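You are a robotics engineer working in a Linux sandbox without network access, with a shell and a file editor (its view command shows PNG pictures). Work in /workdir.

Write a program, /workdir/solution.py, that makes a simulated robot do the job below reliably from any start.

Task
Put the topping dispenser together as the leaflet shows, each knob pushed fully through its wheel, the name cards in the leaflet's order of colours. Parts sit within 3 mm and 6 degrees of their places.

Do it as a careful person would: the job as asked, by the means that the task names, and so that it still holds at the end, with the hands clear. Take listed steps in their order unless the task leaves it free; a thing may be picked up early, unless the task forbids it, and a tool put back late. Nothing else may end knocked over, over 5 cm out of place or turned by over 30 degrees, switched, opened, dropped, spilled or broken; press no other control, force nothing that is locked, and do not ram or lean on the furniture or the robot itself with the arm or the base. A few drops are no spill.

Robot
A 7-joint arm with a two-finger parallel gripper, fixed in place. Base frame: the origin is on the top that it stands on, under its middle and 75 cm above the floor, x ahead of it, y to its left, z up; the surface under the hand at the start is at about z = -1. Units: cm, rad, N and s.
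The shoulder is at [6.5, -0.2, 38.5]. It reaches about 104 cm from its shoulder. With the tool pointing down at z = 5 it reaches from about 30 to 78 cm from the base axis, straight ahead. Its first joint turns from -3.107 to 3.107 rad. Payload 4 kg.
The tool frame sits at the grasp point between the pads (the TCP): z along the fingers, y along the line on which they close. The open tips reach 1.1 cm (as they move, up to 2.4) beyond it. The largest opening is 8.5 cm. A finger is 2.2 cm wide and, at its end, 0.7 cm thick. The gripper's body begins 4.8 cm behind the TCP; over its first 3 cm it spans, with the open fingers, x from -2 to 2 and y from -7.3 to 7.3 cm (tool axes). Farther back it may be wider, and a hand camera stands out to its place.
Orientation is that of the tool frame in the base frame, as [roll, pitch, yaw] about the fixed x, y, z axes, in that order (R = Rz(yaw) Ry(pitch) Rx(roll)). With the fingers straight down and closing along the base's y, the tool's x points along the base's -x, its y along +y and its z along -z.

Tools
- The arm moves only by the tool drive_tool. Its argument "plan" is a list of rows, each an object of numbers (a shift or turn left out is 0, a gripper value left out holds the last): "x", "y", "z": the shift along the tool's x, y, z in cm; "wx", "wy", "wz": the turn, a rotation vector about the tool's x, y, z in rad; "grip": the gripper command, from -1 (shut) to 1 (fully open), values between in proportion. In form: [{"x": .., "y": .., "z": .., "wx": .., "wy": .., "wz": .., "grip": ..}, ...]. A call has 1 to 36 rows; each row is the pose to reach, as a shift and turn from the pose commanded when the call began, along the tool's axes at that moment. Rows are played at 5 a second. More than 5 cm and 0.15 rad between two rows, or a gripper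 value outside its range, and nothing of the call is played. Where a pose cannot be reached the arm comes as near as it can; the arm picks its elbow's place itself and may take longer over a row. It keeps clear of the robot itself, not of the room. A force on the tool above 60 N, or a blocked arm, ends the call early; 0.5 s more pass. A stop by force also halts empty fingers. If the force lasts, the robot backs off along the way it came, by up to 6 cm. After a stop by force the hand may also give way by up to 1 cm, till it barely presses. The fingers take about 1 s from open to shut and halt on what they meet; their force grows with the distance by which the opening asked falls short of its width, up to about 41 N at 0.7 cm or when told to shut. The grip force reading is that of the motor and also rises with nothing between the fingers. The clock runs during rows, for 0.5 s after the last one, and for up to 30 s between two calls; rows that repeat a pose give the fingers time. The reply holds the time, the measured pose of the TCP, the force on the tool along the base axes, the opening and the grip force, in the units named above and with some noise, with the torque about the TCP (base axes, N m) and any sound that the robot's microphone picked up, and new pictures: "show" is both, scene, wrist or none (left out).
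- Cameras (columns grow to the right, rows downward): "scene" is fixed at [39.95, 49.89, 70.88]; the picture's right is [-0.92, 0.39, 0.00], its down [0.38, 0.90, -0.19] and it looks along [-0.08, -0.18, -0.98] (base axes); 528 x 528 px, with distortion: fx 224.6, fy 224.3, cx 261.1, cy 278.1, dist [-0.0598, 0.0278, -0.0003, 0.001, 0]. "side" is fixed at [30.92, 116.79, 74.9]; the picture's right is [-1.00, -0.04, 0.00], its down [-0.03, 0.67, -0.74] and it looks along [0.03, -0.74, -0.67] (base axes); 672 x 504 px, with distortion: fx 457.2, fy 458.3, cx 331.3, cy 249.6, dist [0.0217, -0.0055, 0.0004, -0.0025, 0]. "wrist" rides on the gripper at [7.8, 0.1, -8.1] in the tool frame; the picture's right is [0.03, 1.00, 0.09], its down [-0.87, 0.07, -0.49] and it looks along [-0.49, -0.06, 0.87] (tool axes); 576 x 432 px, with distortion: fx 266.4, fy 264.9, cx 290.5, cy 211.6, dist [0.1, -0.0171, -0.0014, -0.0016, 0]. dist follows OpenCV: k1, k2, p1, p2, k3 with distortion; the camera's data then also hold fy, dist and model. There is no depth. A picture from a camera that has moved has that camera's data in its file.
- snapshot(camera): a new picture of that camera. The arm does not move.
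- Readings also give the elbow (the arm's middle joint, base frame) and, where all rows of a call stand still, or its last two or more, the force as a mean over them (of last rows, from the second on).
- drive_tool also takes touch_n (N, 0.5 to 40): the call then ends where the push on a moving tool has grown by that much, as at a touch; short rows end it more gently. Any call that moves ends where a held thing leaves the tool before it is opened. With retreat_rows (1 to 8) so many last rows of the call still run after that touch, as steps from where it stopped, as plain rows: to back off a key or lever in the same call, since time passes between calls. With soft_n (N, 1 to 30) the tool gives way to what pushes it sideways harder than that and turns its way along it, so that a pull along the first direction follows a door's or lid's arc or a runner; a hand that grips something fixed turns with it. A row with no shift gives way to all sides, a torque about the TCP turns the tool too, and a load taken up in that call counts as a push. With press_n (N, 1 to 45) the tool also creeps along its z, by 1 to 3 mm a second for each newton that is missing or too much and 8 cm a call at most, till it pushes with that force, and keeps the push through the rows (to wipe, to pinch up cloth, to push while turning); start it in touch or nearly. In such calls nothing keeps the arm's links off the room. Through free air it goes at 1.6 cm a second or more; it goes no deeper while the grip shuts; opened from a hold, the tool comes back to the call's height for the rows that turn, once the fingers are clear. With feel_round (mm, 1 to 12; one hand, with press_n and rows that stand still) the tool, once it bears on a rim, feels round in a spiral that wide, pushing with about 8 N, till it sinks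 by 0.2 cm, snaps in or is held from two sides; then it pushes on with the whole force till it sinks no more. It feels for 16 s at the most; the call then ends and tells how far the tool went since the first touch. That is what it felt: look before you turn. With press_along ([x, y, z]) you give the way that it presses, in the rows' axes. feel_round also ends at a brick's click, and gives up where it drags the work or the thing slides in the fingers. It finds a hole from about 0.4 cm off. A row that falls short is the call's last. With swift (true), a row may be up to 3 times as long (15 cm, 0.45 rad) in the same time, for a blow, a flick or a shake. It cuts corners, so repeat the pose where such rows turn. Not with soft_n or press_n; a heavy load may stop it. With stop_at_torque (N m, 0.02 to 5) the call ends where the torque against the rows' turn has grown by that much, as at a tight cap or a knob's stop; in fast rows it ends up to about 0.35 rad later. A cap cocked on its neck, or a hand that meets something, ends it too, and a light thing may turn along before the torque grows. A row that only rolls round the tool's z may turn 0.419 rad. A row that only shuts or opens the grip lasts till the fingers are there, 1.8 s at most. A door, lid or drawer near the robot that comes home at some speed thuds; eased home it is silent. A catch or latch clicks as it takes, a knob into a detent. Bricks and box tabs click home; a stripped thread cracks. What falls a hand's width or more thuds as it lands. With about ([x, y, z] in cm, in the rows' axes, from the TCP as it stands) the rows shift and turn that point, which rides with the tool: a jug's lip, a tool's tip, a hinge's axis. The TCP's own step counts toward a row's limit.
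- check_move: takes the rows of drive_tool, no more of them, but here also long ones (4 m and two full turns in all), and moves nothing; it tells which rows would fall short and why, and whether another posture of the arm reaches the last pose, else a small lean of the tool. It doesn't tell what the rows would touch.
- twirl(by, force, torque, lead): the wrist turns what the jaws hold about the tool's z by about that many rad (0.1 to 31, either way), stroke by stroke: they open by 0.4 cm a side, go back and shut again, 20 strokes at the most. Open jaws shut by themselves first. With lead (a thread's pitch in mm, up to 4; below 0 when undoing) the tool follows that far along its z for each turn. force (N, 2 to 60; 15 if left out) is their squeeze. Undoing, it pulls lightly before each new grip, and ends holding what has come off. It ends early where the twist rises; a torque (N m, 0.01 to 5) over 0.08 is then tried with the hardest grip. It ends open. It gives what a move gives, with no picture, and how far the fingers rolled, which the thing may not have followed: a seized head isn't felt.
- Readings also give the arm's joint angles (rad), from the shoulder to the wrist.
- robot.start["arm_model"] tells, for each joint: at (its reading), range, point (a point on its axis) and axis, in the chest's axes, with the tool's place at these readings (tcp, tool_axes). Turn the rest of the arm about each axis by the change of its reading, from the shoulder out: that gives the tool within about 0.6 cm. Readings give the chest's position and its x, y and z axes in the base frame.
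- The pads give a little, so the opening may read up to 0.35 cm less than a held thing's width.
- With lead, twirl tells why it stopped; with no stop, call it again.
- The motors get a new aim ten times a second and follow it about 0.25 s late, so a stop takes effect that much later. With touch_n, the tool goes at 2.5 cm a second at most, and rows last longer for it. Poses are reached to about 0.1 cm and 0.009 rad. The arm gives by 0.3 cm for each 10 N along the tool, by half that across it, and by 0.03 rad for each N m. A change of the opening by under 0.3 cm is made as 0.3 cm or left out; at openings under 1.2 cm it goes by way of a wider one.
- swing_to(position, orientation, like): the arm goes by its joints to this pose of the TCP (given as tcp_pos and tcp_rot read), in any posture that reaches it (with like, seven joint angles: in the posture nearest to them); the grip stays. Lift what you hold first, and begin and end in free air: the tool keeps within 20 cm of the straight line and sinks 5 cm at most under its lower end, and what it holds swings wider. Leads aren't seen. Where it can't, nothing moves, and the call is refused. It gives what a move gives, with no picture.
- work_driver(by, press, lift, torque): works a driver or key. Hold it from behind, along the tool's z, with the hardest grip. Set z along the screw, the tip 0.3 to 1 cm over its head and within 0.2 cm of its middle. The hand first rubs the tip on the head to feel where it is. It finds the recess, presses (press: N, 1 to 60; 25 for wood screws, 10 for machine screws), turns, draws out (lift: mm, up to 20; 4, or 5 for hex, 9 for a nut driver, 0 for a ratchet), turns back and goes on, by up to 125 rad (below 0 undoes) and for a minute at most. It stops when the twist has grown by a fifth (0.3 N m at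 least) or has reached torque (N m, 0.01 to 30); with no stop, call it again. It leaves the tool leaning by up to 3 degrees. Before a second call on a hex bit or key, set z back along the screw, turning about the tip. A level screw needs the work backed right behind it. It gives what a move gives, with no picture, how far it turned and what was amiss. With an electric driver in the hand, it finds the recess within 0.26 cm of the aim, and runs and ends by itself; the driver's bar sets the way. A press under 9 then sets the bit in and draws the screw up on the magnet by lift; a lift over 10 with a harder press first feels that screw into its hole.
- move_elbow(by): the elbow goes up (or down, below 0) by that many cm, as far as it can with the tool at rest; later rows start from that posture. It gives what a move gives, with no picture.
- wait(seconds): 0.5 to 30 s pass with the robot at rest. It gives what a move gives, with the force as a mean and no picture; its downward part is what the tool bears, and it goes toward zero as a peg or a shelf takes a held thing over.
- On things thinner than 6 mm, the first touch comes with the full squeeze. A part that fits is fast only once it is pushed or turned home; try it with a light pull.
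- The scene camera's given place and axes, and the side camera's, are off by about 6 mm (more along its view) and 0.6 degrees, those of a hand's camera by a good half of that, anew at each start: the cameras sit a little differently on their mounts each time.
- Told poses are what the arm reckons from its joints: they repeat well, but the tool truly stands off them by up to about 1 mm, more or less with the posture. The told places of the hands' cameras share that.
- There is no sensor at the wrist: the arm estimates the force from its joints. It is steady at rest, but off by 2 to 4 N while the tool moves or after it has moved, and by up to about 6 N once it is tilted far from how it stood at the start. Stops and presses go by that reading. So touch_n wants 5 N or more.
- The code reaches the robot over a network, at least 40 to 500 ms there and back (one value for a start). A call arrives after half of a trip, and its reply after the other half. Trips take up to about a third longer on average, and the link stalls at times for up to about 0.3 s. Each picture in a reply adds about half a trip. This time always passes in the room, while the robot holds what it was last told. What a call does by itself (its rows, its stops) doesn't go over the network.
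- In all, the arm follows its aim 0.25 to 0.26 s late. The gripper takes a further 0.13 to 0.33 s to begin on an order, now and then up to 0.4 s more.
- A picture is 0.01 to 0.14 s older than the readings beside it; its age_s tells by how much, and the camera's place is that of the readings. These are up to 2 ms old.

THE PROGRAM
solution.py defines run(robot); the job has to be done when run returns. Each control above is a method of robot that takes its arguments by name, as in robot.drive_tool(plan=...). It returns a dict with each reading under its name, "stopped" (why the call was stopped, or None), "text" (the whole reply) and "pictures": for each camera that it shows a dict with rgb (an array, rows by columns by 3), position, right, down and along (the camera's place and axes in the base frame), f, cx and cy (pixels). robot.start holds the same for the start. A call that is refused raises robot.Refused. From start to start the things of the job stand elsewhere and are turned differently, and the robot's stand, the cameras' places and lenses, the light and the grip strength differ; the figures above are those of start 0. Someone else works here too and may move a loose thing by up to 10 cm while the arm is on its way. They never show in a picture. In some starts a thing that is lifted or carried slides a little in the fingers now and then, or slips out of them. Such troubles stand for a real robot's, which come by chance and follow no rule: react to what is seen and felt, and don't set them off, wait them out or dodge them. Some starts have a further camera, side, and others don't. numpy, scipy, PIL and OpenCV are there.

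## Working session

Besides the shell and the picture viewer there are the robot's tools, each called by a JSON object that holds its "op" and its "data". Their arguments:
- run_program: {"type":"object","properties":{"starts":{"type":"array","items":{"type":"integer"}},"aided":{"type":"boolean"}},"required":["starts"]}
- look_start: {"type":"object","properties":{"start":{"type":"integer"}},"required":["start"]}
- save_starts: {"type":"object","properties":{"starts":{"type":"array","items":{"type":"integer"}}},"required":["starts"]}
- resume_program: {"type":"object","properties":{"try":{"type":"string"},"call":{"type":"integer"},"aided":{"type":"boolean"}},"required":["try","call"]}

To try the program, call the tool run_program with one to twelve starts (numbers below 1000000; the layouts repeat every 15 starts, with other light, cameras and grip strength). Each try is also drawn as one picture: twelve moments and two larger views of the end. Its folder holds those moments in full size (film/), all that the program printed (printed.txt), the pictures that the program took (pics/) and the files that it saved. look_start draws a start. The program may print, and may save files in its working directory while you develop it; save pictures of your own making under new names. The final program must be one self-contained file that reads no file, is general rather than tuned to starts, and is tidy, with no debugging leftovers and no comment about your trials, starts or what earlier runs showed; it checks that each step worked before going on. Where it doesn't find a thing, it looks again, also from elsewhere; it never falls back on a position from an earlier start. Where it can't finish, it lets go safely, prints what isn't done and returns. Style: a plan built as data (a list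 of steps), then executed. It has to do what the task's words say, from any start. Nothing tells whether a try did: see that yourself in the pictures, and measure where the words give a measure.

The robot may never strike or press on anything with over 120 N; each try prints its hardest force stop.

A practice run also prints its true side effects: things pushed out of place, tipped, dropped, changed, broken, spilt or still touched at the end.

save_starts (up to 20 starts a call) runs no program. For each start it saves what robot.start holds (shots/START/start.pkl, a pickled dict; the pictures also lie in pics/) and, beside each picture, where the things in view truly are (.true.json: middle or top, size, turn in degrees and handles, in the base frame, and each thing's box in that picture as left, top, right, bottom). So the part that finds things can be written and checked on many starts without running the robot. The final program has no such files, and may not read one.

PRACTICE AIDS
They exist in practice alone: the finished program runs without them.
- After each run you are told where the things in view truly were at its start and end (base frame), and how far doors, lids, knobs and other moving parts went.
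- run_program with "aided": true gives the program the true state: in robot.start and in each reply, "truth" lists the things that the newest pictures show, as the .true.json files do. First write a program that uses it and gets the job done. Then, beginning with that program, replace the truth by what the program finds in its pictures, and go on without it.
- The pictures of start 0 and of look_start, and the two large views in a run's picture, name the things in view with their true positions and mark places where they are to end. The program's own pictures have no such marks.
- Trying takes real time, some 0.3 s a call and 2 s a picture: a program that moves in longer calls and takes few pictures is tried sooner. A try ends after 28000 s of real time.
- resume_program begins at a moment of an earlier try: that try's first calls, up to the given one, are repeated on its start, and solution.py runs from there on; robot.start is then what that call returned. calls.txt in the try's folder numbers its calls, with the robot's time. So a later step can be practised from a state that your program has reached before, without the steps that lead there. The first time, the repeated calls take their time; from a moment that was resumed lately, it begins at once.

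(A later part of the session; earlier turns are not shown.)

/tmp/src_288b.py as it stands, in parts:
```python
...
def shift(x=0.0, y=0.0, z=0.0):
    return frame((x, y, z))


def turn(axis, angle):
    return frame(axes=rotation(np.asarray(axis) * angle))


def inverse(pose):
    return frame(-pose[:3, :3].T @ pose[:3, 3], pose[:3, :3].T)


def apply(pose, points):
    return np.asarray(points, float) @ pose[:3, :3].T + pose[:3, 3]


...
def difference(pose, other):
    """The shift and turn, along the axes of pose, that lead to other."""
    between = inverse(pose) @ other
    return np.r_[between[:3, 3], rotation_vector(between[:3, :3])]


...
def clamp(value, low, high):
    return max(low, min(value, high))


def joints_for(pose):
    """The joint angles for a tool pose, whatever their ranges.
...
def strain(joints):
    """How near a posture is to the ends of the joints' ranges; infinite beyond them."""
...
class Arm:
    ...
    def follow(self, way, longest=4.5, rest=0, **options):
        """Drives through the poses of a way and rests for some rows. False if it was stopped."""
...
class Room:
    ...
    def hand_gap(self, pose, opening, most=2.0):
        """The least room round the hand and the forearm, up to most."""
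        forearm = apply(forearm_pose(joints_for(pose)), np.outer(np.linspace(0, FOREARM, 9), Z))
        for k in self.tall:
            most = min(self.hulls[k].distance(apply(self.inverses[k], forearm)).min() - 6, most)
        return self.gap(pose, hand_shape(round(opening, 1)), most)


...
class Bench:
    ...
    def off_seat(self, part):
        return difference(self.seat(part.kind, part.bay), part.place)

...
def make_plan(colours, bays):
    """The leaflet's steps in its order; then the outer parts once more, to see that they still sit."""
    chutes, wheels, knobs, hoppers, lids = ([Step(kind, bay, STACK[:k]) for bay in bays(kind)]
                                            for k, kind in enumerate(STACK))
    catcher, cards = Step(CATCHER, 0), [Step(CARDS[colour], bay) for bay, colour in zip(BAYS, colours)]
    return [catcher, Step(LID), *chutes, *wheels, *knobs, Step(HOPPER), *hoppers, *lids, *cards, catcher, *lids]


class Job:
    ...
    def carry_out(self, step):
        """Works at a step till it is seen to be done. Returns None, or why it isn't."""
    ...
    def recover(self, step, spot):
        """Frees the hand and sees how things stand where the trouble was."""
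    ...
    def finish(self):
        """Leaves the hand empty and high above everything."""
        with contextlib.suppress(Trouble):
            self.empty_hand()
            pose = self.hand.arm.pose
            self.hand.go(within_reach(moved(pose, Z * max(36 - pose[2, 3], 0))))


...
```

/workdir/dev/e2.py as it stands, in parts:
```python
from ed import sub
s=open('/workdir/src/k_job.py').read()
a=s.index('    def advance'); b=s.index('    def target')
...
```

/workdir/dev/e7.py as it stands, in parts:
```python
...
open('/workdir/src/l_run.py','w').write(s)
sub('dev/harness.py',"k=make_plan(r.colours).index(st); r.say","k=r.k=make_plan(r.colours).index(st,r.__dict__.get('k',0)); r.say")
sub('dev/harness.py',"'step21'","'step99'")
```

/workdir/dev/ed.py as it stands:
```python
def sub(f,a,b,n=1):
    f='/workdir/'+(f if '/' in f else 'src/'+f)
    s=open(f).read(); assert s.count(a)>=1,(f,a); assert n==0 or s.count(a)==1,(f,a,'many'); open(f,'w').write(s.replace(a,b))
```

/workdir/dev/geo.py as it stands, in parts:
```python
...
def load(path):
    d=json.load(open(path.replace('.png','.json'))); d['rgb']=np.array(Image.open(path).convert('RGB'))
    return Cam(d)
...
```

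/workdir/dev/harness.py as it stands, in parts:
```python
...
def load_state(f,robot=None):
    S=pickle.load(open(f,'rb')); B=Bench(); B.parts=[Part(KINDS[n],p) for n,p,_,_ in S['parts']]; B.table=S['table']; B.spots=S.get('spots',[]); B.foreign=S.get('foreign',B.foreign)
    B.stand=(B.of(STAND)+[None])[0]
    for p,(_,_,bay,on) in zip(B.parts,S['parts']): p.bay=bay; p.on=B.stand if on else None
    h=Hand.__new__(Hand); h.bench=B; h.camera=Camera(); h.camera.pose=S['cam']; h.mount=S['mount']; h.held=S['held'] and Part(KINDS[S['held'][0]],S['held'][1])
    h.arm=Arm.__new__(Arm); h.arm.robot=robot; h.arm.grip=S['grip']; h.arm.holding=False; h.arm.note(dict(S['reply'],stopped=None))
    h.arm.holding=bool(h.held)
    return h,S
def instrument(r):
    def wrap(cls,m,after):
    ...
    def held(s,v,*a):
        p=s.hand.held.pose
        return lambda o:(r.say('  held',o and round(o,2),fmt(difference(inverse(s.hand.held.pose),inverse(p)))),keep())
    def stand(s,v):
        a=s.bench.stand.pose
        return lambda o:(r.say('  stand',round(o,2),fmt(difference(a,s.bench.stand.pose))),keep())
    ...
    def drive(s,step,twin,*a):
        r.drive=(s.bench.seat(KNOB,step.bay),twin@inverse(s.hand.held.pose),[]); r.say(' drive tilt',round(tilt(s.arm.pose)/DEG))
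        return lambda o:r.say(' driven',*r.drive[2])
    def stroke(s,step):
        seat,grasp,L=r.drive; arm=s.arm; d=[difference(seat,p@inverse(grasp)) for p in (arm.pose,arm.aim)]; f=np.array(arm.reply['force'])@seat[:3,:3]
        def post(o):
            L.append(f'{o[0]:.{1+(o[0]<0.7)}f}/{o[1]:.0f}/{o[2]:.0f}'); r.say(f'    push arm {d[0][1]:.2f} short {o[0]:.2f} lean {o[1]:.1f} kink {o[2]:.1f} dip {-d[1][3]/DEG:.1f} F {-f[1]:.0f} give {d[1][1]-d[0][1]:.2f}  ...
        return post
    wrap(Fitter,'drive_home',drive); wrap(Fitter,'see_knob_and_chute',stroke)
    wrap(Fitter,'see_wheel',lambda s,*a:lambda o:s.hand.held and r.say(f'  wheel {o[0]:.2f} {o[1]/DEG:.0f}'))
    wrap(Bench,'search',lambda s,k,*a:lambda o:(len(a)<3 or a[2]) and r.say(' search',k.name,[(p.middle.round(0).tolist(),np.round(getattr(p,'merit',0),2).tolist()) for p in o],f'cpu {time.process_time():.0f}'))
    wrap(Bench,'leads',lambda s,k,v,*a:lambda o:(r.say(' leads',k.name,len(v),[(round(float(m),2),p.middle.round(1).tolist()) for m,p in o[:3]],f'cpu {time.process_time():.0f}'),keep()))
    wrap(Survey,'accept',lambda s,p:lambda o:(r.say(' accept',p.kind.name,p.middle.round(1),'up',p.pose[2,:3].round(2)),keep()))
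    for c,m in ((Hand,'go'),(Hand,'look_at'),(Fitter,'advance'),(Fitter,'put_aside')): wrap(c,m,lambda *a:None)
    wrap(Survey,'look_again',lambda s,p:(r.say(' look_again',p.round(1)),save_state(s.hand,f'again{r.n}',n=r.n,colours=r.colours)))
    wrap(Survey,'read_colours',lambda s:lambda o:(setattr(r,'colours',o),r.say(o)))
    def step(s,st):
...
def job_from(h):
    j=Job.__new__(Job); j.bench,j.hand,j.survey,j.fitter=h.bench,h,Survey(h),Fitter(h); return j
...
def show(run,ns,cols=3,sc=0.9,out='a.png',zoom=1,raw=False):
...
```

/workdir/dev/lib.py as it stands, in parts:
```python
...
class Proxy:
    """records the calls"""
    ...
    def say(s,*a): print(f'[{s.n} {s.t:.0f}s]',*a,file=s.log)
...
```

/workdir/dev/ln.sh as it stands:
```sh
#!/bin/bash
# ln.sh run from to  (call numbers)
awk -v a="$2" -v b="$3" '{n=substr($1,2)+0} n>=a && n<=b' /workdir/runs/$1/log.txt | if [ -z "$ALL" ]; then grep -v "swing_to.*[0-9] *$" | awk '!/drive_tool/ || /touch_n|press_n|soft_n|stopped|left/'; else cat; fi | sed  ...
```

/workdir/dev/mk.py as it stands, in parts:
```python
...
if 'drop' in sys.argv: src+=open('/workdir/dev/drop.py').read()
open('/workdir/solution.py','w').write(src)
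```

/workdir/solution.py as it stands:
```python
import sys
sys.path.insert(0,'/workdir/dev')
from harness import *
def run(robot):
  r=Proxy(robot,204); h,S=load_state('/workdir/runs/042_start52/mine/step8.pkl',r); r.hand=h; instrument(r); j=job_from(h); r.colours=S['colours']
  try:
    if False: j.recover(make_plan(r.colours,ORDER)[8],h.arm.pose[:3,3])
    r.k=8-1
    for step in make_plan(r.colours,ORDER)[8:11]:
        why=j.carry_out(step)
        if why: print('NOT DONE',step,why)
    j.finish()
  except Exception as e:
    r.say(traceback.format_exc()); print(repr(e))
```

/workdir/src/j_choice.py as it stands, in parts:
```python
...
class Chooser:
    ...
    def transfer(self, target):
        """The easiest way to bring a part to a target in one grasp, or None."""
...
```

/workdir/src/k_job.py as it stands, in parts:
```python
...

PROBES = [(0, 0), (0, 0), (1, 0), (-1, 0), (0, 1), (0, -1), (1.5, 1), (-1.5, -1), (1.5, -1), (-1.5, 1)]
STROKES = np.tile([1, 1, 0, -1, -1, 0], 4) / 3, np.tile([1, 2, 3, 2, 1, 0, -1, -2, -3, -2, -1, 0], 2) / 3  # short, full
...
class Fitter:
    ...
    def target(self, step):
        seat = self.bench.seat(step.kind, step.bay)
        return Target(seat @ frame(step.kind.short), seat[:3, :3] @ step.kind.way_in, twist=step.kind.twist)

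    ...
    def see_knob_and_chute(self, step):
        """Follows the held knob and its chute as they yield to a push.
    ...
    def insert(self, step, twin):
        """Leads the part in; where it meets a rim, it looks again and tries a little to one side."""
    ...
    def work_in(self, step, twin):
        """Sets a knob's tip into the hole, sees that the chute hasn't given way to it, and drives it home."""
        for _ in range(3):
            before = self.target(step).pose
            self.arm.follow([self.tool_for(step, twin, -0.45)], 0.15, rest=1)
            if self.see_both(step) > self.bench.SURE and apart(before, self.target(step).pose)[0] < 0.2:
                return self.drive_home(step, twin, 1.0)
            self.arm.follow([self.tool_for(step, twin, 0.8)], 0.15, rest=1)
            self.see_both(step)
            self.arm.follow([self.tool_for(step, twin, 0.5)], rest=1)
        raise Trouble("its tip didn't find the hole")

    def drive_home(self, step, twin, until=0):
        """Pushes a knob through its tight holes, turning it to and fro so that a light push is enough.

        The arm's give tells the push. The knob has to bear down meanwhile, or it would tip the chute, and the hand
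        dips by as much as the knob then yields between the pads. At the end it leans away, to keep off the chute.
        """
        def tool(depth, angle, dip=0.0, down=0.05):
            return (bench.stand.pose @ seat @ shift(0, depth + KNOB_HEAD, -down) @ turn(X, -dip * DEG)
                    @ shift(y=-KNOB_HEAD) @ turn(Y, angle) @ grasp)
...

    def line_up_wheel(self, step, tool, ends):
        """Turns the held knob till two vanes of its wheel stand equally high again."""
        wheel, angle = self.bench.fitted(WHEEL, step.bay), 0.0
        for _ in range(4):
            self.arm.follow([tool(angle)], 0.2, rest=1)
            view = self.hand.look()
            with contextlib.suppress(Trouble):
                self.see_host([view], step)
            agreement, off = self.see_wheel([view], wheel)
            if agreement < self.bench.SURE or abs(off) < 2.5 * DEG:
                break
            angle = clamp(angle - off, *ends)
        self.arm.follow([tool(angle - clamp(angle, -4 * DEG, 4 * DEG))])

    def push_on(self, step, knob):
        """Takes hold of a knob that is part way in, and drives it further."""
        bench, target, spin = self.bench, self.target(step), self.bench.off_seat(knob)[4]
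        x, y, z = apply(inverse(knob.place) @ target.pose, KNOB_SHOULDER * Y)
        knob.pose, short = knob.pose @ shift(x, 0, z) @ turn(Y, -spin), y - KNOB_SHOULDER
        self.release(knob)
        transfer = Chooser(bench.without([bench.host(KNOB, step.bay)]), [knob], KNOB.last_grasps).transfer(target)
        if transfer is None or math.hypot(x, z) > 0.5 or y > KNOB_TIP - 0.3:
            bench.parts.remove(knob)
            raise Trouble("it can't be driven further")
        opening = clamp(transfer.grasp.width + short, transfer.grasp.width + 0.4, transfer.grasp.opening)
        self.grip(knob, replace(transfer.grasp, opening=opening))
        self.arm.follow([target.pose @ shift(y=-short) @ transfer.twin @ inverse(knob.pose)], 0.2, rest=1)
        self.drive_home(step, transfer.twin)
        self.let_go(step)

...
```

```bash
cd /workdir/dev; ALL=1 ./ln.sh 042_start50 245 266 | grep -vE "stand|held"| cut -c1-110; echo;  ALL=1 ./ln.sh 042_start50 372 395 | grep -vE "stand|held"| cut -c1-110; ./ln.sh 042_start50 225 240 | grep measure; python - <<'E'
from harness import *
show('042_start50',[372,380,394,408,411,453],cols=3,sc=0.8,zoom=1)
E
```

```text
[245 host 0.78 -0.01 -0.01 0 / 0 0 -0.2
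[246 3 t9 [30.17 -0.38 18.82] F [1.3, -0.9, 0.3] w 2.52 36.4 
[247 host 0.78 0 0.02 0 / 0 0 -0.0
[247 insert tilt 9 [30.19 -0.35 14.77]
[248 2 [30.19 -0.39 18.73] F [0.6, -1.2, 0.7] w 2.52 36.7 
[249 20 t8 [30.24 -0.44 17.56] F [0.7, -0.7, 1.3] w 2.52 36.5 stopped in row 9: TOUCH
[250 5 [30.21 -0.33 18.87] F [0.4, -1.6, -0.2] w 2.52 36.3 
[251 host 0.79 -0.03 0 0 / 0 0 -0.2
[252 2 [30.21 -0.34 18.78] F [0.9, -1.4, 0.0] w 2.52 36.9 
[253 21 t8 [30.22 -0.38 16.9 ] F [0.1, -1.3, -0.1] w 2.52 36.5 stopped in row 13: TOUCH
[254 6 [30.18 -0.36 18.83] F [0.5, -0.4, -1.5] w 2.52 36.0 
[255 host 0.77 -0.03 -0.02 0 / 0 0 0.2
[256 2 [30.09 -0.24 18.82] F [0.5, -0.4, -0.6] w 2.52 36.6 
[257 21 t8 [30.04 -0.29 15.92] F [0.6, -1.6, 0.5] w 2.52 36.9 stopped in row 18: TOUCH
[258 8 [30.2 -0.38 18.88] F [1.2, -1.7, -2.1] w 2.52 36.1 
[259 host 0.79 0 0.02 0 / 0 0 -0.0
[260 2 [30.28 -0.51 18.75] F [1.5, -1.5, -1.2] w 2.52 36.8 
[261 20 t8 [30.32 -0.51 17.56] F [-0.6, -0.7, -0.1] w 2.52 36.2 stopped in row 8: TOUCH
[262 5 [30.16 -0.38 18.87] F [-1.0, -1.2, -1.6] w 2.52 36.7 
[263 host 0.79 0 0 0 / 0 0 -0.1
[264 2 [30.14 -0.47 18.75] F [-0.4, -1.6, -0.8] w 2.52 35.8 
[265 20 t8 [30.15 -0.44 17.56] F [0.9, -1.1, 0.7] w 2.52 36.7 stopped in row 9: TOUCH
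[266 5 [30.17 -0.43 18.89] F [-0.4, -1.0, -0.7] w 2.52 36.6 

[372 host 0.78 0.01 -0.01 0 / 0 0 -0.0
[372 drive tilt 1
[373 25 [ 30.33 -14.66 14.59] F [3.5, -4.0, 7.5] w 1.93 35.1 
[374 push arm -5.28 short 5.37 lean 0.2 kink -2.2 dip 4.5 F 5 give 0.26
[375 25 [ 30.15 -14.46 14.52] F [5.3, -4.2, 9.5] w 1.93 35.2 
[376 push arm -5.01 short 5.11 lean 0 kink -1.8 dip 4.5 F 7 give 0.33
[377 25 [ 30.14 -14.43 14.56] F [7.0, -7.6, 9.2] w 1.93 35.1 
[378 push arm -5.01 short 5.10 lean 0 kink -2.2 dip 4.5 F 10 give 0.59
[379 25 [ 30.13 -14.43 14.55] F [7.3, -6.3, 8.6] w 1.93 35.3 
[380 push arm -5.01 short 5.10 lean 0 kink -2.1 dip 4.5 F 10 give 0.60
[381 25 [ 30.12 -14.43 14.55] F [7.3, -6.1, 8.5] w 1.93 35.4 
[382 push arm -5.00 short 5.10 lean 0 kink -2.0 dip 4.5 F 9 give 0.62
[383 25 [ 30.13 -14.44 14.54] F [5.4, -4.4, 7.8] w 1.93 35.9 
[384 push arm -4.99 short 5.08 lean 0.1 kink -1.7 dip 4.5 F 7 give 0.33
[385 25 [ 30.12 -14.42 14.56] F [7.2, -8.6, 11.3] w 1.93 35.1 
[386 push arm -4.99 short 5.09 lean -0.1 kink -2.0 dip 4.5 F 11 give 0.67
[387 25 [ 30.12 -14.41 14.54] F [7.2, -8.4, 10.9] w 1.93 35.8 
[388 push arm -4.99 short 5.09 lean 0 kink -1.9 dip 4.5 F 11 give 0.68
[389 25 [ 30.12 -14.43 14.53] F [5.5, -4.4, 7.3] w 1.93 35.3 
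[390 push arm -4.99 short 5.09 lean 0 kink -1.8 dip 4.5 F 7 give 0.34
[391 25 [ 30.1 -14.41 14.56] F [8.2, -6.8, 9.4] w 1.93 36.2 
[392 push arm -4.98 short 5.09 lean -0.1 kink -2.2 dip 4.5 F 11 give 0.68
[393 25 [ 30.11 -14.41 14.53] F [8.1, -7.0, 10.8] w 1.93 35.2 
[394 push arm -4.98 short 5.09 lean -0.1 kink -2.0 dip 4.5 F 11 give 0.75
[395 5 [ 30.11 -14.42 14.52] F [3.4, -0.8, 3.1] w 1.93 35.6 
[233 measure wheel (left) 0.72 -0.07 -0.02 -0.03 / -0.1 -10.7 -0.4
```

View /workdir/v/a.png

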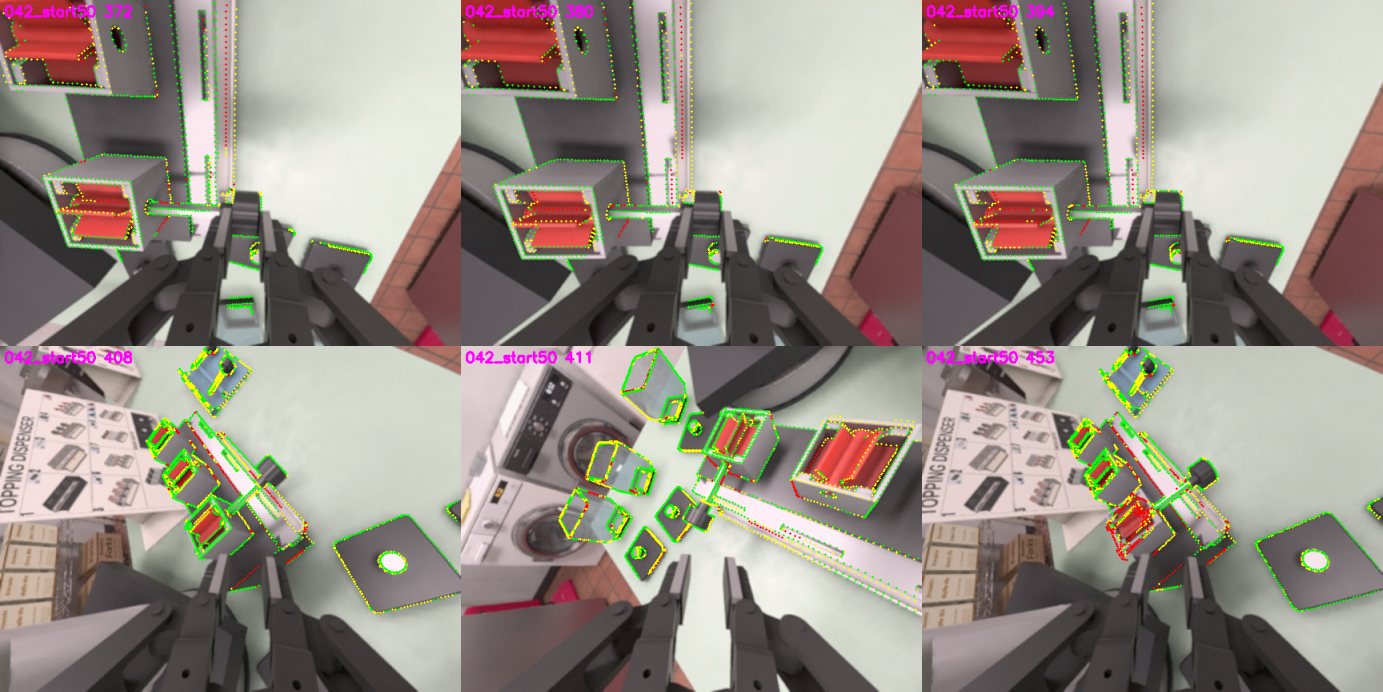

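```bash
cd /workdir/dev; ./ln.sh 042_start50 245 333 | grep -E " t8 "| cut -c1-100; grep -h "inserted" ../runs/042_start*/log.txt ../runs/039_start*/log.txt | awk '{for(i=1;i<=NF;i++) if($i=="probes") print $4, $(i+1)}' | sed 's/orange\|teal\|purple/card/' | sort | uniq -c | tr '\n' ';'; python - <<'E'
from harness import *
show('042_start50',[245,247,322,337],cols=2,sc=1,zoom=2)
E
```

```text
[249 20 t8 [30.24 -0.44 17.56] F [0.7, -0.7, 1.3] w 2.52 36.5 stopped in row 9: TOUCH
[253 21 t8 [30.22 -0.38 16.9 ] F [0.1, -1.3, -0.1] w 2.52 36.5 stopped in row 13: TOUCH
[257 21 t8 [30.04 -0.29 15.92] F [0.6, -1.6, 0.5] w 2.52 36.9 stopped in row 18: TOUCH
[261 20 t8 [30.32 -0.51 17.56] F [-0.6, -0.7, -0.1] w 2.52 36.2 stopped in row 8: TOUCH
[265 20 t8 [30.15 -0.44 17.56] F [0.9, -1.1, 0.7] w 2.52 36.7 stopped in row 9: TOUCH
[269 20 t8 [30.29 -0.35 17.54] F [0.1, -0.3, 1.1] w 2.52 35.9 stopped in row 8: TOUCH
[273 21 t8 [29.98 -0.3 17.12] F [-0.1, -0.9, 0.7] w 2.52 36.4 stopped in row 11: TOUCH
[277 20 t8 [30.47 -0.4 17.6 ] F [0.7, -2.0, 1.3] w 2.52 36.9 stopped in row 8: TOUCH
[281 21 t8 [30.17 -0.08 16.28] F [1.4, -1.5, 0.4] w 2.52 36.4 stopped in row 16: TOUCH
[285 20 t8 [30.33 -0.53 17.55] F [0.9, -1.0, 0.8] w 2.52 36.3 stopped in row 8: TOUCH
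[293 9 t8 [ 49.61 -16.22 4.7 ] F [1.1, -1.0, 1.2] w 2.52 36.2 
[324 20 t8 [30.16 -0.38 17.52] F [0.7, -1.3, 0.2] w 2.52 36.3 stopped in row 8: TOUCH
[328 20 t8 [30.09 -0.38 16.84] F [2.3, -0.6, -0.5] w 2.52 36.8 stopped in row 11: TOUCH
[332 21 t8 [30.14 -0.27 14.8 ] F [1.9, -1.6, 0.5] w 2.52 36.3 
     29 card 1;      4 card 2;     10 card 3;      1 card 7;     54 chute 1;     13 crumb 1;      1 crumb 2;     45 hopper 1;     42 lid 1;      1 lid 2;      1 lid 8;     32 wheel 1;      3 wheel 2;     10 wheel 3;      1 wheel 4;      1 wheel 6;
```

View /workdir/v/a.png

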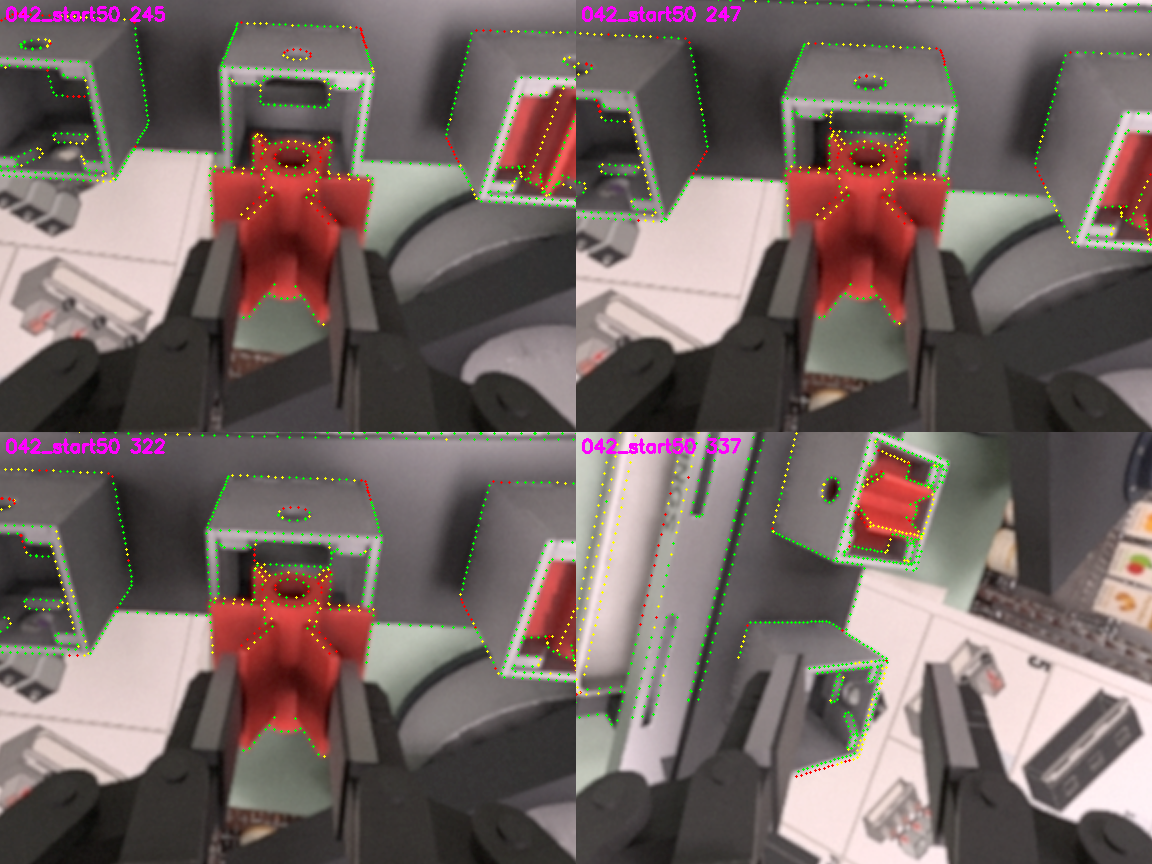

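```bash
cd /workdir/dev; python - <<'E'
from ed import sub
s=open('/workdir/src/k_job.py').read()
a=s.index('    def drive_home('); b=s.index('    def line_up_wheel(')
s=s[:a]+'''    def drive(self, step, twin, until):
        """Pushes a knob through its tight holes till it is short of its seat by until.

        It is turned to and fro so that a light push is enough; the arm's give tells the push. It bears down by as
        much as keeps the chute from tipping, and the hand dips by as much as the knob then yields between the pads.
        At the very end the hand leans away, to keep off the chute.
        """
        def tool(angle, depth, dip, down=0.05):
            return (bench.stand.pose @ seat @ shift(0, depth + KNOB_HEAD, -down) @ turn(X, -dip * DEG)
                    @ shift(y=-KNOB_HEAD) @ turn(Y, angle) @ grasp)

        def reached():
            return difference(bench.stand.pose @ seat, arm.pose @ inverse(grasp))[1]

        def free(angle):
            pose = tool(angle, -1, 0)
            return strain(joints_for(pose)) < math.inf and room.hand_gap(pose, arm.opening) > 0

        arm, bench, room, grasp = self.arm, self.bench, self.bench.room(), twin @ inverse(self.hand.held.pose)
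        seat = inverse(bench.stand.pose) @ bench.seat(KNOB, step.bay)
        ends = [[0, *itertools.takewhile(free, np.linspace(0, side * KNOB.twist, 12)[1:])][-1] for side in (-1, 1)]
        short, give, dip, sag, bearing, stalls = -reached(), 0.0, 0.0, 0.5 if until else 2.5, 0.0, 0
        while stalls < 9 and reached() < 0.8:
            depth, strokes = reached(), STROKES[int(short > 0.3 or stalls % 2)]
            gives = np.linspace(give, min(give + 0.35, 0.6 + 0.02 * stalls), len(strokes))
            dips = np.linspace(dip, np.interp(short, (0.2, 0.33), (-2, sag)), len(strokes))
            angles = np.interp(strokes, (-1, 0, 1), (ends[0], 0, ends[1]))
            arm.follow(map(tool, angles, depth + gives, dips, bearing + 0.35 * gives), rest=1)
            gain = reached() - depth
            give, dip = max(gives[-1] - gain, 0), dips[-1]
            short, lean, kink = self.see_knob_and_chute(step)
            if short < until - 0.05 or short < 0.12 + 0.02 * stalls and gain < 0.1 and give > 0.4:
                break
            stalls += gain < 0.05
            sag = clamp(sag + 0.5 * (kink - 1.5), 0, 8)
            bearing = clamp(bearing + 0.04 * (lean - 1) - 0.06 * (gain < 0.05 and lean < 0.6), -0.2 * (gain < 0.05), 0.35)
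            if lean > 5 or gain < 0.05 and not stalls % 3:
                give = max(give - 0.35, 0)
        self.line_up_wheel(step, functools.partial(tool, depth=reached() + 0.1 * (not until), dip=min(dip, 1)), ends, 4 * (not until))

'''+s[b:]
s=s.replace('''    def line_up_wheel(self, step, tool, ends):''','''    def line_up_wheel(self, step, tool, ends, tries):''').replace('''        for _ in range(4):
            self.arm.follow([tool(angle)], 0.2, rest=1)''','''        for _ in range(tries):
            self.arm.follow([tool(angle)], 0.2, rest=1)''')
s=s.replace('self.drive_home(step, twin, 1.0)','self.drive(step, twin, 1.1)').replace('self.drive_home(step, transfer.twin)','self.drive(step, transfer.twin, 0)')
s=s.replace('''        bench, target, spin = self.bench, self.target(step), self.bench.off_seat(knob)[4]
        x, y, z = apply(inverse(knob.place) @ target.pose, KNOB_SHOULDER * Y)''','''        bench, seat, spin = self.bench, self.bench.seat(KNOB, step.bay), self.bench.off_seat(knob)[4]
        x, y, z = apply(inverse(knob.place) @ seat, KNOB_SHOULDER * Y)''').replace('KNOB.last_grasps).transfer(target)','KNOB.last_grasps).transfer(self.target(step))').replace('[target.pose @ shift(y=-short) @ transfer.twin','[seat @ shift(y=-short) @ transfer.twin')
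s=s.replace('PROBES = [(0, 0), (0, 0), (1, 0), (-1, 0), (0, 1), (0, -1), (1.5, 1), (-1.5, -1), (1.5, -1), (-1.5, 1)]','PROBES = [(0.3, 0), (0.9, 0), (0, 0), (-0.8, 0), (0.6, 1), (0.6, -1), (1.6, 0), (-0.4, 1), (-0.4, -1), (-1.5, 0)]')
open('/workdir/src/k_job.py','w').write(s)
sub('dev/harness.py',"wrap(Fitter,'drive_home',drive)","wrap(Fitter,'drive',drive)")
E
cat > res.py <<'E'
"""res.py RUN:K:END[:TAG] ... : resume script that picks the case by the tool's place"""
import sys,pickle
C=[]
for a in sys.argv[1:]:
    run,k,end,*tag=a.split(':'); tag=tag[0] if tag else f'step{k}'; S=pickle.load(open(f'/workdir/runs/{run}/mine/{tag}.pkl','rb')); print(run,'call',S['n'])
    C.append((list(S['reply']['tcp_pos']),run,int(k),int(end),tag,S['n']))
open('/workdir/solution.py','w').write(f'''import sys
sys.path.insert(0,'/workdir/dev')
from harness import *
def run(robot):
  _,run,k,end,tag,n=min({C},key=lambda c:math.dist(c[0],robot.start['tcp_pos']))
  r=Proxy(robot,n); h,S=load_state(f'/workdir/runs/{{run}}/mine/{{tag}}.pkl',r); r.hand=h; instrument(r); j=job_from(h); r.colours=S['colours']
  try:
    plan=make_plan(r.colours,h.bench.far_bays_first)
    if 'again' in tag: j.recover(plan[k],h.arm.pose[:3,3])
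    r.k=k-1
    for step in plan[k:end]:
        why=j.carry_out(step)
        if why: print('NOT DONE',step,why)
    j.finish()
  except Exception as e:
    r.say(traceback.format_exc()); print(repr(e))
''')
E
grep "STEP.*knob (left)" ../runs/042_start50/log.txt; python res.py 042_start52:8:11 042_start50:8:11:step9
```

```text
[357 891s] STEP 9 knob (left) 19:58:35
042_start52 call 204
042_start50 call 357
```

{"op": "resume_program", "data": {"try": "042_start52", "call": 204}}

```text
start 52: the program ran to its end; ended at 1486 s after 357 calls; force stops 0; side effects: none; picture: runs/043_start52/film.png
truly, at the start (base frame, cm): topping dispenser stand middle [32.8, 15.6, 3.5], turned 81.0 degrees; crumb catcher middle [49.2, 14.8, 0.0], turned 91.0 degrees; granola name card middle [31.9, 54.5, 1.3], turned -84.0 degrees; wheel chute middle [51.6, 49.6, 2.5], turned 91.0 degrees; portion wheel middle [25.1, 59.7, 1.2], turned 93.0 degrees; dispenser knob middle [39.6, 39.0, 1.4], turned 106.0 degrees; topping hopper middle [48.6, -24.5, 4.9], turned 62.0 degrees; hopper lid middle [48.9, -7.0, 0.8], turned 98.0 degrees; raisins name card middle [33.5, 39.3, 1.3], turned -83.0 degrees; wheel chute middle [25.1, 47.9, 2.5], turned 95.0 degrees; portion wheel middle [26.7, 40.4, 1.2], turned 91.0 degrees; dispenser knob middle [39.3, 47.6, 1.4], turned 96.0 degrees; topping hopper middle [35.4, -22.5, 4.9], turned 87.0 degrees; hopper lid middle [36.2, -8.2, 0.8], turned 93.0 degrees; almonds name card middle [32.7, 46.9, 1.3], turned -84.0 degrees; wheel chute middle [51.6, 40.6, 2.5], turned 79.0 degrees
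truly, at the end (base frame, cm): topping dispenser stand middle [32.6, 15.6, 3.5], turned 81.0 degrees; crumb catcher middle [33.8, 15.5, 0.6], turned 81.0 degrees; granola name card middle [31.9, 54.5, 1.3], turned -84.0 degrees; wheel chute middle [31.3, 15.8, 9.5], turned 81.0 degrees; portion wheel middle [31.2, 15.9, 11.2], turned 81.0 degrees; dispenser knob middle [34.5, 26.0, 11.2], turned 82.0 degrees; topping hopper middle [48.6, -24.5, 4.9], turned 62.0 degrees; hopper lid middle [48.9, -7.0, 0.8], turned 98.0 degrees; raisins name card middle [33.5, 39.3, 1.3], turned -83.0 degrees; wheel chute middle [32.9, 26.1, 9.5], turned 81.0 degrees; portion wheel middle [29.6, 5.6, 11.3], turned 79.0 degrees; dispenser knob middle [32.7, 15.7, 11.2], turned 81.0 degrees; topping hopper middle [35.4, -22.5, 4.9], turned 87.0 degrees; hopper lid middle [36.2, -8.2, 0.8], turned 93.0 degrees; almonds name card middle [32.7, 46.9, 1.3], turned -84.0 degrees; wheel chute middle [29.7, 5.5, 9.5], turned 81.0 degrees
[266] knob (left): the fingers didn't close on it
[390] knob (middle): the fingers didn't close on it
[502] knob (right): it slipped out of the fingers
```

```bash
cd /workdir/dev; W=300 ./ln.sh 043_start52 204 600 | grep -E "TROUBLE|driven|held|take|measure knob|lay_down|accept" | cut -c1-260; ALL=1 ./ln.sh 043_start52 218 267 | grep -E "push|^\[2[56]" | grep -v stand | cut -c1-120
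```

```text
[204 take knob [39.7 54.4 1.4] tilt 2 w 1.95
[211 held 0.64 -0.01 -0.03 0 / 0 0.7 -0.1
[216 held 0.61 0.24 -0.01 0.01 / 0.1 -2.7 -0.1
[218 held 0.74 0.07 0.01 0 / 0.3 -1.2 -0.5
[220 held 0.72 0.02 0.01 0 / 0.2 -0.9 -0.2
[222 held 0.74 0.01 -0.01 0 / 0 -0.5 -0.1
[257 driven 5.1/0/1 4.9/0/1 4.6/1/3 4.4/1/3 4.1/2/3 3.9/1/2 3.6/1/1 3.3/1/1 3.0/1/1 2.8/1/1 2.5/1/2 2.3/2/2 2.0/1/2 1.8/1/1 1.5/1/1 1.2/1/1 1.0/2/1
[259 take knob [31.9 5.2 11.5] tilt 1 w 1.95
[266 TROUBLE in grip the fingers didn't close on it
[270 measure knob (left) 0.74 0.05 -1.03 -0.09 / 4.5 1.4 -1.0
[273 measure knob (left) 0.71 0.05 -1.05 -0.12 / 3.9 2.0 -1.5
[275 measure knob (left) 0.73 0.02 -1.04 -0.12 / 4.0 2.6 -0.8
[290 measure knob (left) 0.73 0.05 -1.05 -0.12 / 4.9 2.7 -0.8
[293 measure knob (left) 0.71 0.02 -1.07 -0.07 / 5.3 2.6 -0.5
[295 measure knob (left) 0.75 0.01 -1.03 -0.07 / 4.3 3.5 -0.6
[295 take knob [32.3 5.1 11.3] tilt 4 w 1.95
[318 driven 1.0/1/-1 0.9/1/1 0.68/1/2 0.43/1/2 0.18/1/1 0.07/1/3 0.03/2/3
[323 measure knob (left) 0.68 0.01 0.01 -0.04 / 3.2 -0.6 0.2
[323 take knob [39.3 47.6 1.4] tilt 2 w 1.95
[333 held 0.73 0 0.01 0 / -0.1 1.1 0.1
[340 held 0.73 0.01 0 0 / -0.1 0.6 -0.0
[342 held 0.78 0.02 0 0 / -0.1 0.3 0.1
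[344 held 0.79 0 -0.01 0 / 0 -0.2 -0.0
[381 driven 5.2/0/1 4.9/1/3 4.6/1/2 4.3/1/2 4.1/2/3 3.8/2/2 3.5/2/2 3.3/2/2 3.0/2/1 2.7/2/1 2.5/2/1 2.2/2/1 1.9/3/1 1.7/3/1 1.5/3/1 1.3/3/1 1.1/4/3 0.9/5/2
[383 take knob [33.3 15.4 11.8] tilt 10 w 1.95
[390 TROUBLE in grip the fingers didn't close on it
[393 measure knob (middle) 0.8 0.01 -0.96 -0.05 / 7.2 1.0 -1.5
[396 measure knob (middle) 0.75 0.01 -0.98 -0.13 / 4.3 1.6 -1.5
[398 measure knob (middle) 0.72 0.02 -0.99 -0.14 / 4.5 1.5 -2.2
[412 measure knob (middle) 0.63 0.05 -1.02 -0.14 / 5.2 2.4 -2.7
[414 measure knob (middle) 0.65 0.03 -1.03 -0.13 / 4.8 2.6 -2.4
[416 measure knob (middle) 0.67 -0.02 -1.03 -0.12 / 4.7 4.1 -1.4
[416 take knob [33.8 15.4 11.3] tilt 5 w 1.95
[437 driven 0.9/1/-1 0.67/1/1 0.38/1/2 0.16/1/1 0.03/1/4 0/1/4
[442 measure knob (middle) 0.62 0.06 0.01 -0.03 / 2.4 -0.7 0.3
[442 take knob [39.6 38.9 1.4] tilt 4 w 1.95
[451 held 0.62 0.04 -0.02 0 / 0 0.7 0.1
[458 held 0.62 0 -0.01 0 / 0.1 1.4 0.1
[460 held 0.63 0 0 0 / 0.1 0.3 -0.0
[462 held 0.7 -0.01 0 0 / 0 0.3 0.1
[464 held 0.71 0 0 0 / 0 0.1 0.0
[493 driven 5.0/0/1 4.6/1/2 4.4/2/3 4.3/3/3 3.9/1/1 3.5/1/1 3.2/1/1 2.8/1/1 2.5/1/1 2.2/1/1 1.9/1/1 1.6/1/0 1.3/1/0 1.0/1/0
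[495 take knob [35.2 25.9 11.4] tilt 1 w 1.95
[502 25 [38.64 25.65 14.53] F [1.5, 0.4, 0.6] w 0.76 0.3 stopped in row 6: the held thing left the tool; the commanded pose is now the measured one
[502 TROUBLE in drive it slipped out of the fingers
[507 measure knob (right) 0.58 0.18 -1.08 -0.17 / 4.2 0.1 -4.3
[510 measure knob (right) 0.63 0.07 -1.06 -0.15 / 4.4 0.1 -1.9
[512 measure knob (right) 0.69 0.03 -1.05 -0.16 / 4.2 2.5 -1.0
[526 measure knob (right) 0.66 0.05 -1.07 -0.10 / 4.7 4.0 -3.5
[528 measure knob (right) 0.69 0.03 -1.08 -0.10 / 4.4 5.1 -3.2
[530 measure knob (right) 0.77 0.01 -1.05 -0.10 / 4.5 5.4 -2.7
[530 take knob [35.5 25.7 11.3] tilt 5 w 1.95
[555 driven 0.9/1/-1 0.7/1/0 0.43/1/1 0.17/1/1 0.09/1/2 0.03/1/2
[560 measure knob (right) 0.64 0.03 -0.17 -0.11 / 1.7 -9.2 -0.4
[224 push arm -5.01 short 5.13 lean 0.4 kink 1.3 dip 0.5 F 1 give 0.08 Fz 1 w 1.91 head [2.07 1.47]
[226 push arm -4.77 short 4.91 lean 0.3 kink 1.1 dip 0.4 F 2 give 0.19 Fz 1 w 1.91 head [2.08 1.46]
[228 push arm -4.39 short 4.64 lean 1.1 kink 2.9 dip 0.2 F 2 give 0.17 Fz 0 w 1.91 head [2.06 1.47]
[230 push arm -4.16 short 4.40 lean 1.5 kink 2.8 dip 0.9 F 6 give 0.28 Fz 1 w 1.91 head [2.05 1.46]
[232 push arm -3.87 short 4.14 lean 1.6 kink 2.7 dip 1.6 F 6 give 0.30 Fz 2 w 1.94 head [2.04 1.45]
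[234 push arm -3.58 short 3.87 lean 1.1 kink 2.1 dip 2.2 F 6 give 0.31 Fz 3 w 1.94 head [2. 1.45]
[236 push arm -3.36 short 3.59 lean 0.9 kink 1.3 dip 2.4 F 5 give 0.37 Fz 3 w 1.94 head [1.97 1.43]
[238 push arm -3.06 short 3.31 lean 0.7 kink 1.0 dip 2.3 F 5 give 0.30 Fz 4 w 1.94 head [1.98 1.43]
[240 push arm -2.77 short 3.05 lean 1.0 kink 1.4 dip 2.1 F 6 give 0.30 Fz 4 w 1.94 head [1.97 1.42]
[242 push arm -2.53 short 2.80 lean 1.3 kink 1.2 dip 2.0 F 7 give 0.36 Fz 3 w 1.91 head [1.95 1.41]
[244 push arm -2.26 short 2.54 lean 1.4 kink 1.7 dip 1.9 F 6 give 0.33 Fz 4 w 1.91 head [1.96 1.38]
[246 push arm -2.00 short 2.27 lean 1.5 kink 1.9 dip 2.0 F 7 give 0.34 Fz 2 w 1.91 head [1.95 1.37]
[248 push arm -1.72 short 2.02 lean 1.5 kink 1.8 dip 2.1 F 6 give 0.31 Fz 1 w 1.91 head [1.95 1.34]
[250 push arm -1.46 short 1.76 lean 1.4 kink 1.2 dip 2.3 F 7 give 0.34 Fz 4 w 1.91 head [1.95 1.32]
[251 25 [35.44 2.4 12.35] F [5.5, -3.1, 2.4] w 1.91 22.9 
[252 push arm -1.17 short 1.49 lean 1.4 kink 1.3 dip 2.2 F 6 give 0.31 Fz 2 w 1.91 head [1.94 1.3 ]
[253 25 [35.16 2.4 12.35] F [6.5, -3.6, 4.3] w 1.91 23.9 
[254 push arm -0.89 short 1.22 lean 1.3 kink 1.0 dip 2.1 F 7 give 0.32 Fz 4 w 1.91 head [1.94 1.27]
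[255 25 [34.9 2.47 12.37] F [4.8, -2.1, 0.6] w 1.91 23.4 
[256 push arm -0.61 short 0.95 lean 1.7 kink 1.4 dip 1.8 F 5 give 0.32 Fz 1 w 1.91 head [1.93 1.26]
[257 1 [34.89 2.45 12.51] F [-0.1, 0.0, -2.0] w 1.87 22.6 
[257 driven 5.1/0/1 4.9/0/1 4.6/1/3 4.4/1/3 4.1/2/3 3.9/1/2 3.6/1/1 3.3/1/1 3.0/1/1 2.8/1/1 2.5/1/2 2.3/2/2 2.0/1/2 1.8/
[258 2 [34.96 2.42 12.57] F [0.1, -0.3, -1.2] w 2.2 0.3 
[259 5 [34.67 1.95 19.47] F [-0.4, 0.0, 0.3] w 2.2 0.1 
[259 take knob [31.9 5.2 11.5] tilt 1 w 1.95
[260 2 [34.68 1.96 19.49] F [-0.4, -0.3, 0.3] w 2.88 0.1 
[261 swing_to 0 [35.45 4.68 21.65] F [-0.6, -1.0, -0.5] w 2.88 0 
[262 settle knob 0.78 0.12 -0.42 0.01 / -5.5 2.9 3.3
[263 3 t9 [35.5 5.05 14.91] F [-1.8, 0.4, 0.3] w 2.88 0 
[264 2 [35.5 5.06 14.92] F [-2.0, 0.4, 0.6] w 1.01 0.2 
[265 2 [35.49 5.06 14.91] F [-1.9, 0.2, 0.0] w 2.88 0.2 
[266 5 [34.91 5.55 21.88] F [-0.5, 0.3, -1.2] w 2.88 0.2 
[266 TROUBLE in grip the fingers didn't close on it
```

```bash
cd /workdir/dev; ./ln.sh 042_start52 594 760 | grep -E "TROUBLE|driven|take|measure|insert|lay_down|accept|push|leads|held" | cut -c1-130; python - <<'E'
from harness import *
show('042_start52',[602,604,610,653,724,738],cols=3,sc=0.8,zoom=1)
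E
```

```text
[594 held 0.68 0.05 0 -0.02 / 0.1 0.8 -0.0
[598 held 0.66 0.05 -0.01 0 / 0 -0.4 0.0
[600 held 0.68 0.04 0 0 / 0 -0.7 0.1
[602 held 0.71 0.04 0 0 / 0 -0.8 0.0
[604 push arm -5.02 short 5.17 lean 4.1 kink 6.8 dip 4.5 F 2 give 0
[605 25 [42.43 25.95 13.8 ] F [-0.3, -1.0, 0.3] w 0.94 0 stopped in row 4: the held thing left the tool; the commanded pose is now
[605 TROUBLE in drive_home it slipped out of the fingers
[610 measure knob (right) 0.67 -0.17 -5.38 -1.94 / 24.6 2.8 -1.5
[614 measure knob (right) 0.72 -0.17 -5.46 -1.93 / 27.7 0.5 -0.9
[616 measure knob (right) 0.73 -0.18 -5.47 -1.94 / 27.8 0.7 -0.6
[627 measure chute (right) 0.44 -0.01 -0.45 0.73 / 2.0 0 0.8
[629 measure chute (right) 0.4 -0.04 -0.53 0.73 / 1.1 0.3 0.4
[631 measure chute (right) 0.39 -0.07 -0.07 0.59 / 5.3 0.4 0.3
[631 TROUBLE in advance it doesn't show in its place
[634 measure chute (right) 0.62 -0.07 0.14 0.56 / 9.8 0.1 1.1
[636 measure chute (right) 0.77 -0.01 0.24 0.65 / 12.8 0 -0.1
[638 measure chute (right) 0.47 -0.09 0.08 0.54 / 7.5 0.3 1.5
[649 measure chute (right) 0.66 -0.07 0.18 0.68 / 12.0 0.8 0.1
[651 measure chute (right) 0.71 0 0.24 0.65 / 12.8 0 0.0
[653 measure chute (right) 0.73 -0.01 0.22 0.64 / 12.1 0 -0.1
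[653 TROUBLE in advance it doesn't sit in its place
[661 take chute [32.8 26.2 6.8] tilt 12 w 5.6
[668 held 0.62 -0.05 -0.01 -0.01 / -0.1 -0.5 -0.0
[675 held 0.59 0.01 0 -0.01 / 0 -0.1 0.1
[677 held 0.67 0.01 0 -0.01 / 0 0 -0.0
[677 insert tilt 0 [33.06 26.14 11.48]
[679 inserted chute (right) probes 1 [0.05 0.01 0.02]
[684 measure chute (right) 0.48 0 0.05 0.45 / 6.2 0.5 0.3
[686 measure chute (right) 0.77 0.06 0.22 0.55 / 11.3 0 0.0
[688 measure chute (right) 0.52 0.03 0.17 0.50 / 8.1 0.2 0.1
[688 TROUBLE in advance it doesn't sit in its place
[696 take chute [32.9 26.2 6.7] tilt 8 w 5.6
[703 held 0.61 -0.06 -0.01 -0.02 / 0 -2.5 -0.0
[710 held 0.59 0.02 0 -0.02 / 0 0 0.0
[712 held 0.63 0.01 0 -0.01 / 0 0.0 0.0
[712 insert tilt 3 [33.06 26.14 11.44]
[714 inserted chute (right) probes 1 [-0.04 0.02 -0. ]
[720 measure chute (right) 0.51 -0.16 0.05 0.47 / 6.6 0.8 0.4
[722 measure chute (right) 0.47 -0.09 0.08 0.48 / 6.7 0.3 -0.1
[724 measure chute (right) 0.5 -0.12 0.11 0.49 / 7.2 0.4 0.2
[724 TROUBLE in advance it doesn't sit in its place
[732 take hopper [ 35.4 -22.5 -0.8] tilt 0 w 0.3
[740 held 0.78 0 -0.03 -0.01 / 0 0 -0.0
[741 5 [ 35.16 -18.56 31.24] F [0.1, -2.4, 0.0] w 0 22.8 stopped in row 5: the held thing left the tool; the commanded pose is now
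[741 TROUBLE in go it slipped out of the fingers
[750 leads hopper 4 [(0.75, [50.0, -26.1, 4.9]), (0.42, [41.4, -18.5, 3.5]), (0.38, [41.3, -18.6, 3.8])] cpu 323
[756 leads hopper 5 [(0.75, [50.0, -26.1, 4.9]), (0.69, [50.0, -26.1, 4.9]), (0.69, [50.0, -26.1, 4.9])] cpu 326
[756 accept hopper [ 50. -26.1 4.9] up [-0. 0. 1.]Traceback (most recent call last):
  File "<stdin>", line 2, in <module>
  File "/workdir/dev/harness.py", line 88, in show
    h,v=scene_at(r,n); P=h.bench.parts+[h.held]*bool(h.held)
        ~~~~~~~~^^^^^
  File "/workdir/dev/harness.py", line 79, in scene_at
    d,R=records(run); h,S=load_state(f'{d}/mine/{n:03d}.pkl'); p=picture(d,R,n)
                          ~~~~~~~~~~^^^^^^^^^^^^^^^^^^^^^^^^^
  File "/workdir/dev/harness.py", line 12, in load_state
    S=pickle.load(open(f,'rb')); B=Bench(); B.parts=[Part(KINDS[n],p) for n,p,_,_ in S['parts']]; B.table=S['table']; B.spots=S.get('spots',[]); B.foreign=S.get('foreign',B.foreign)
                  ~~~~^^^^^^^^
FileNotFoundError: [Errno 2] No such file or directory: '/workdir/runs/042_start52/mine/738.pkl'
```

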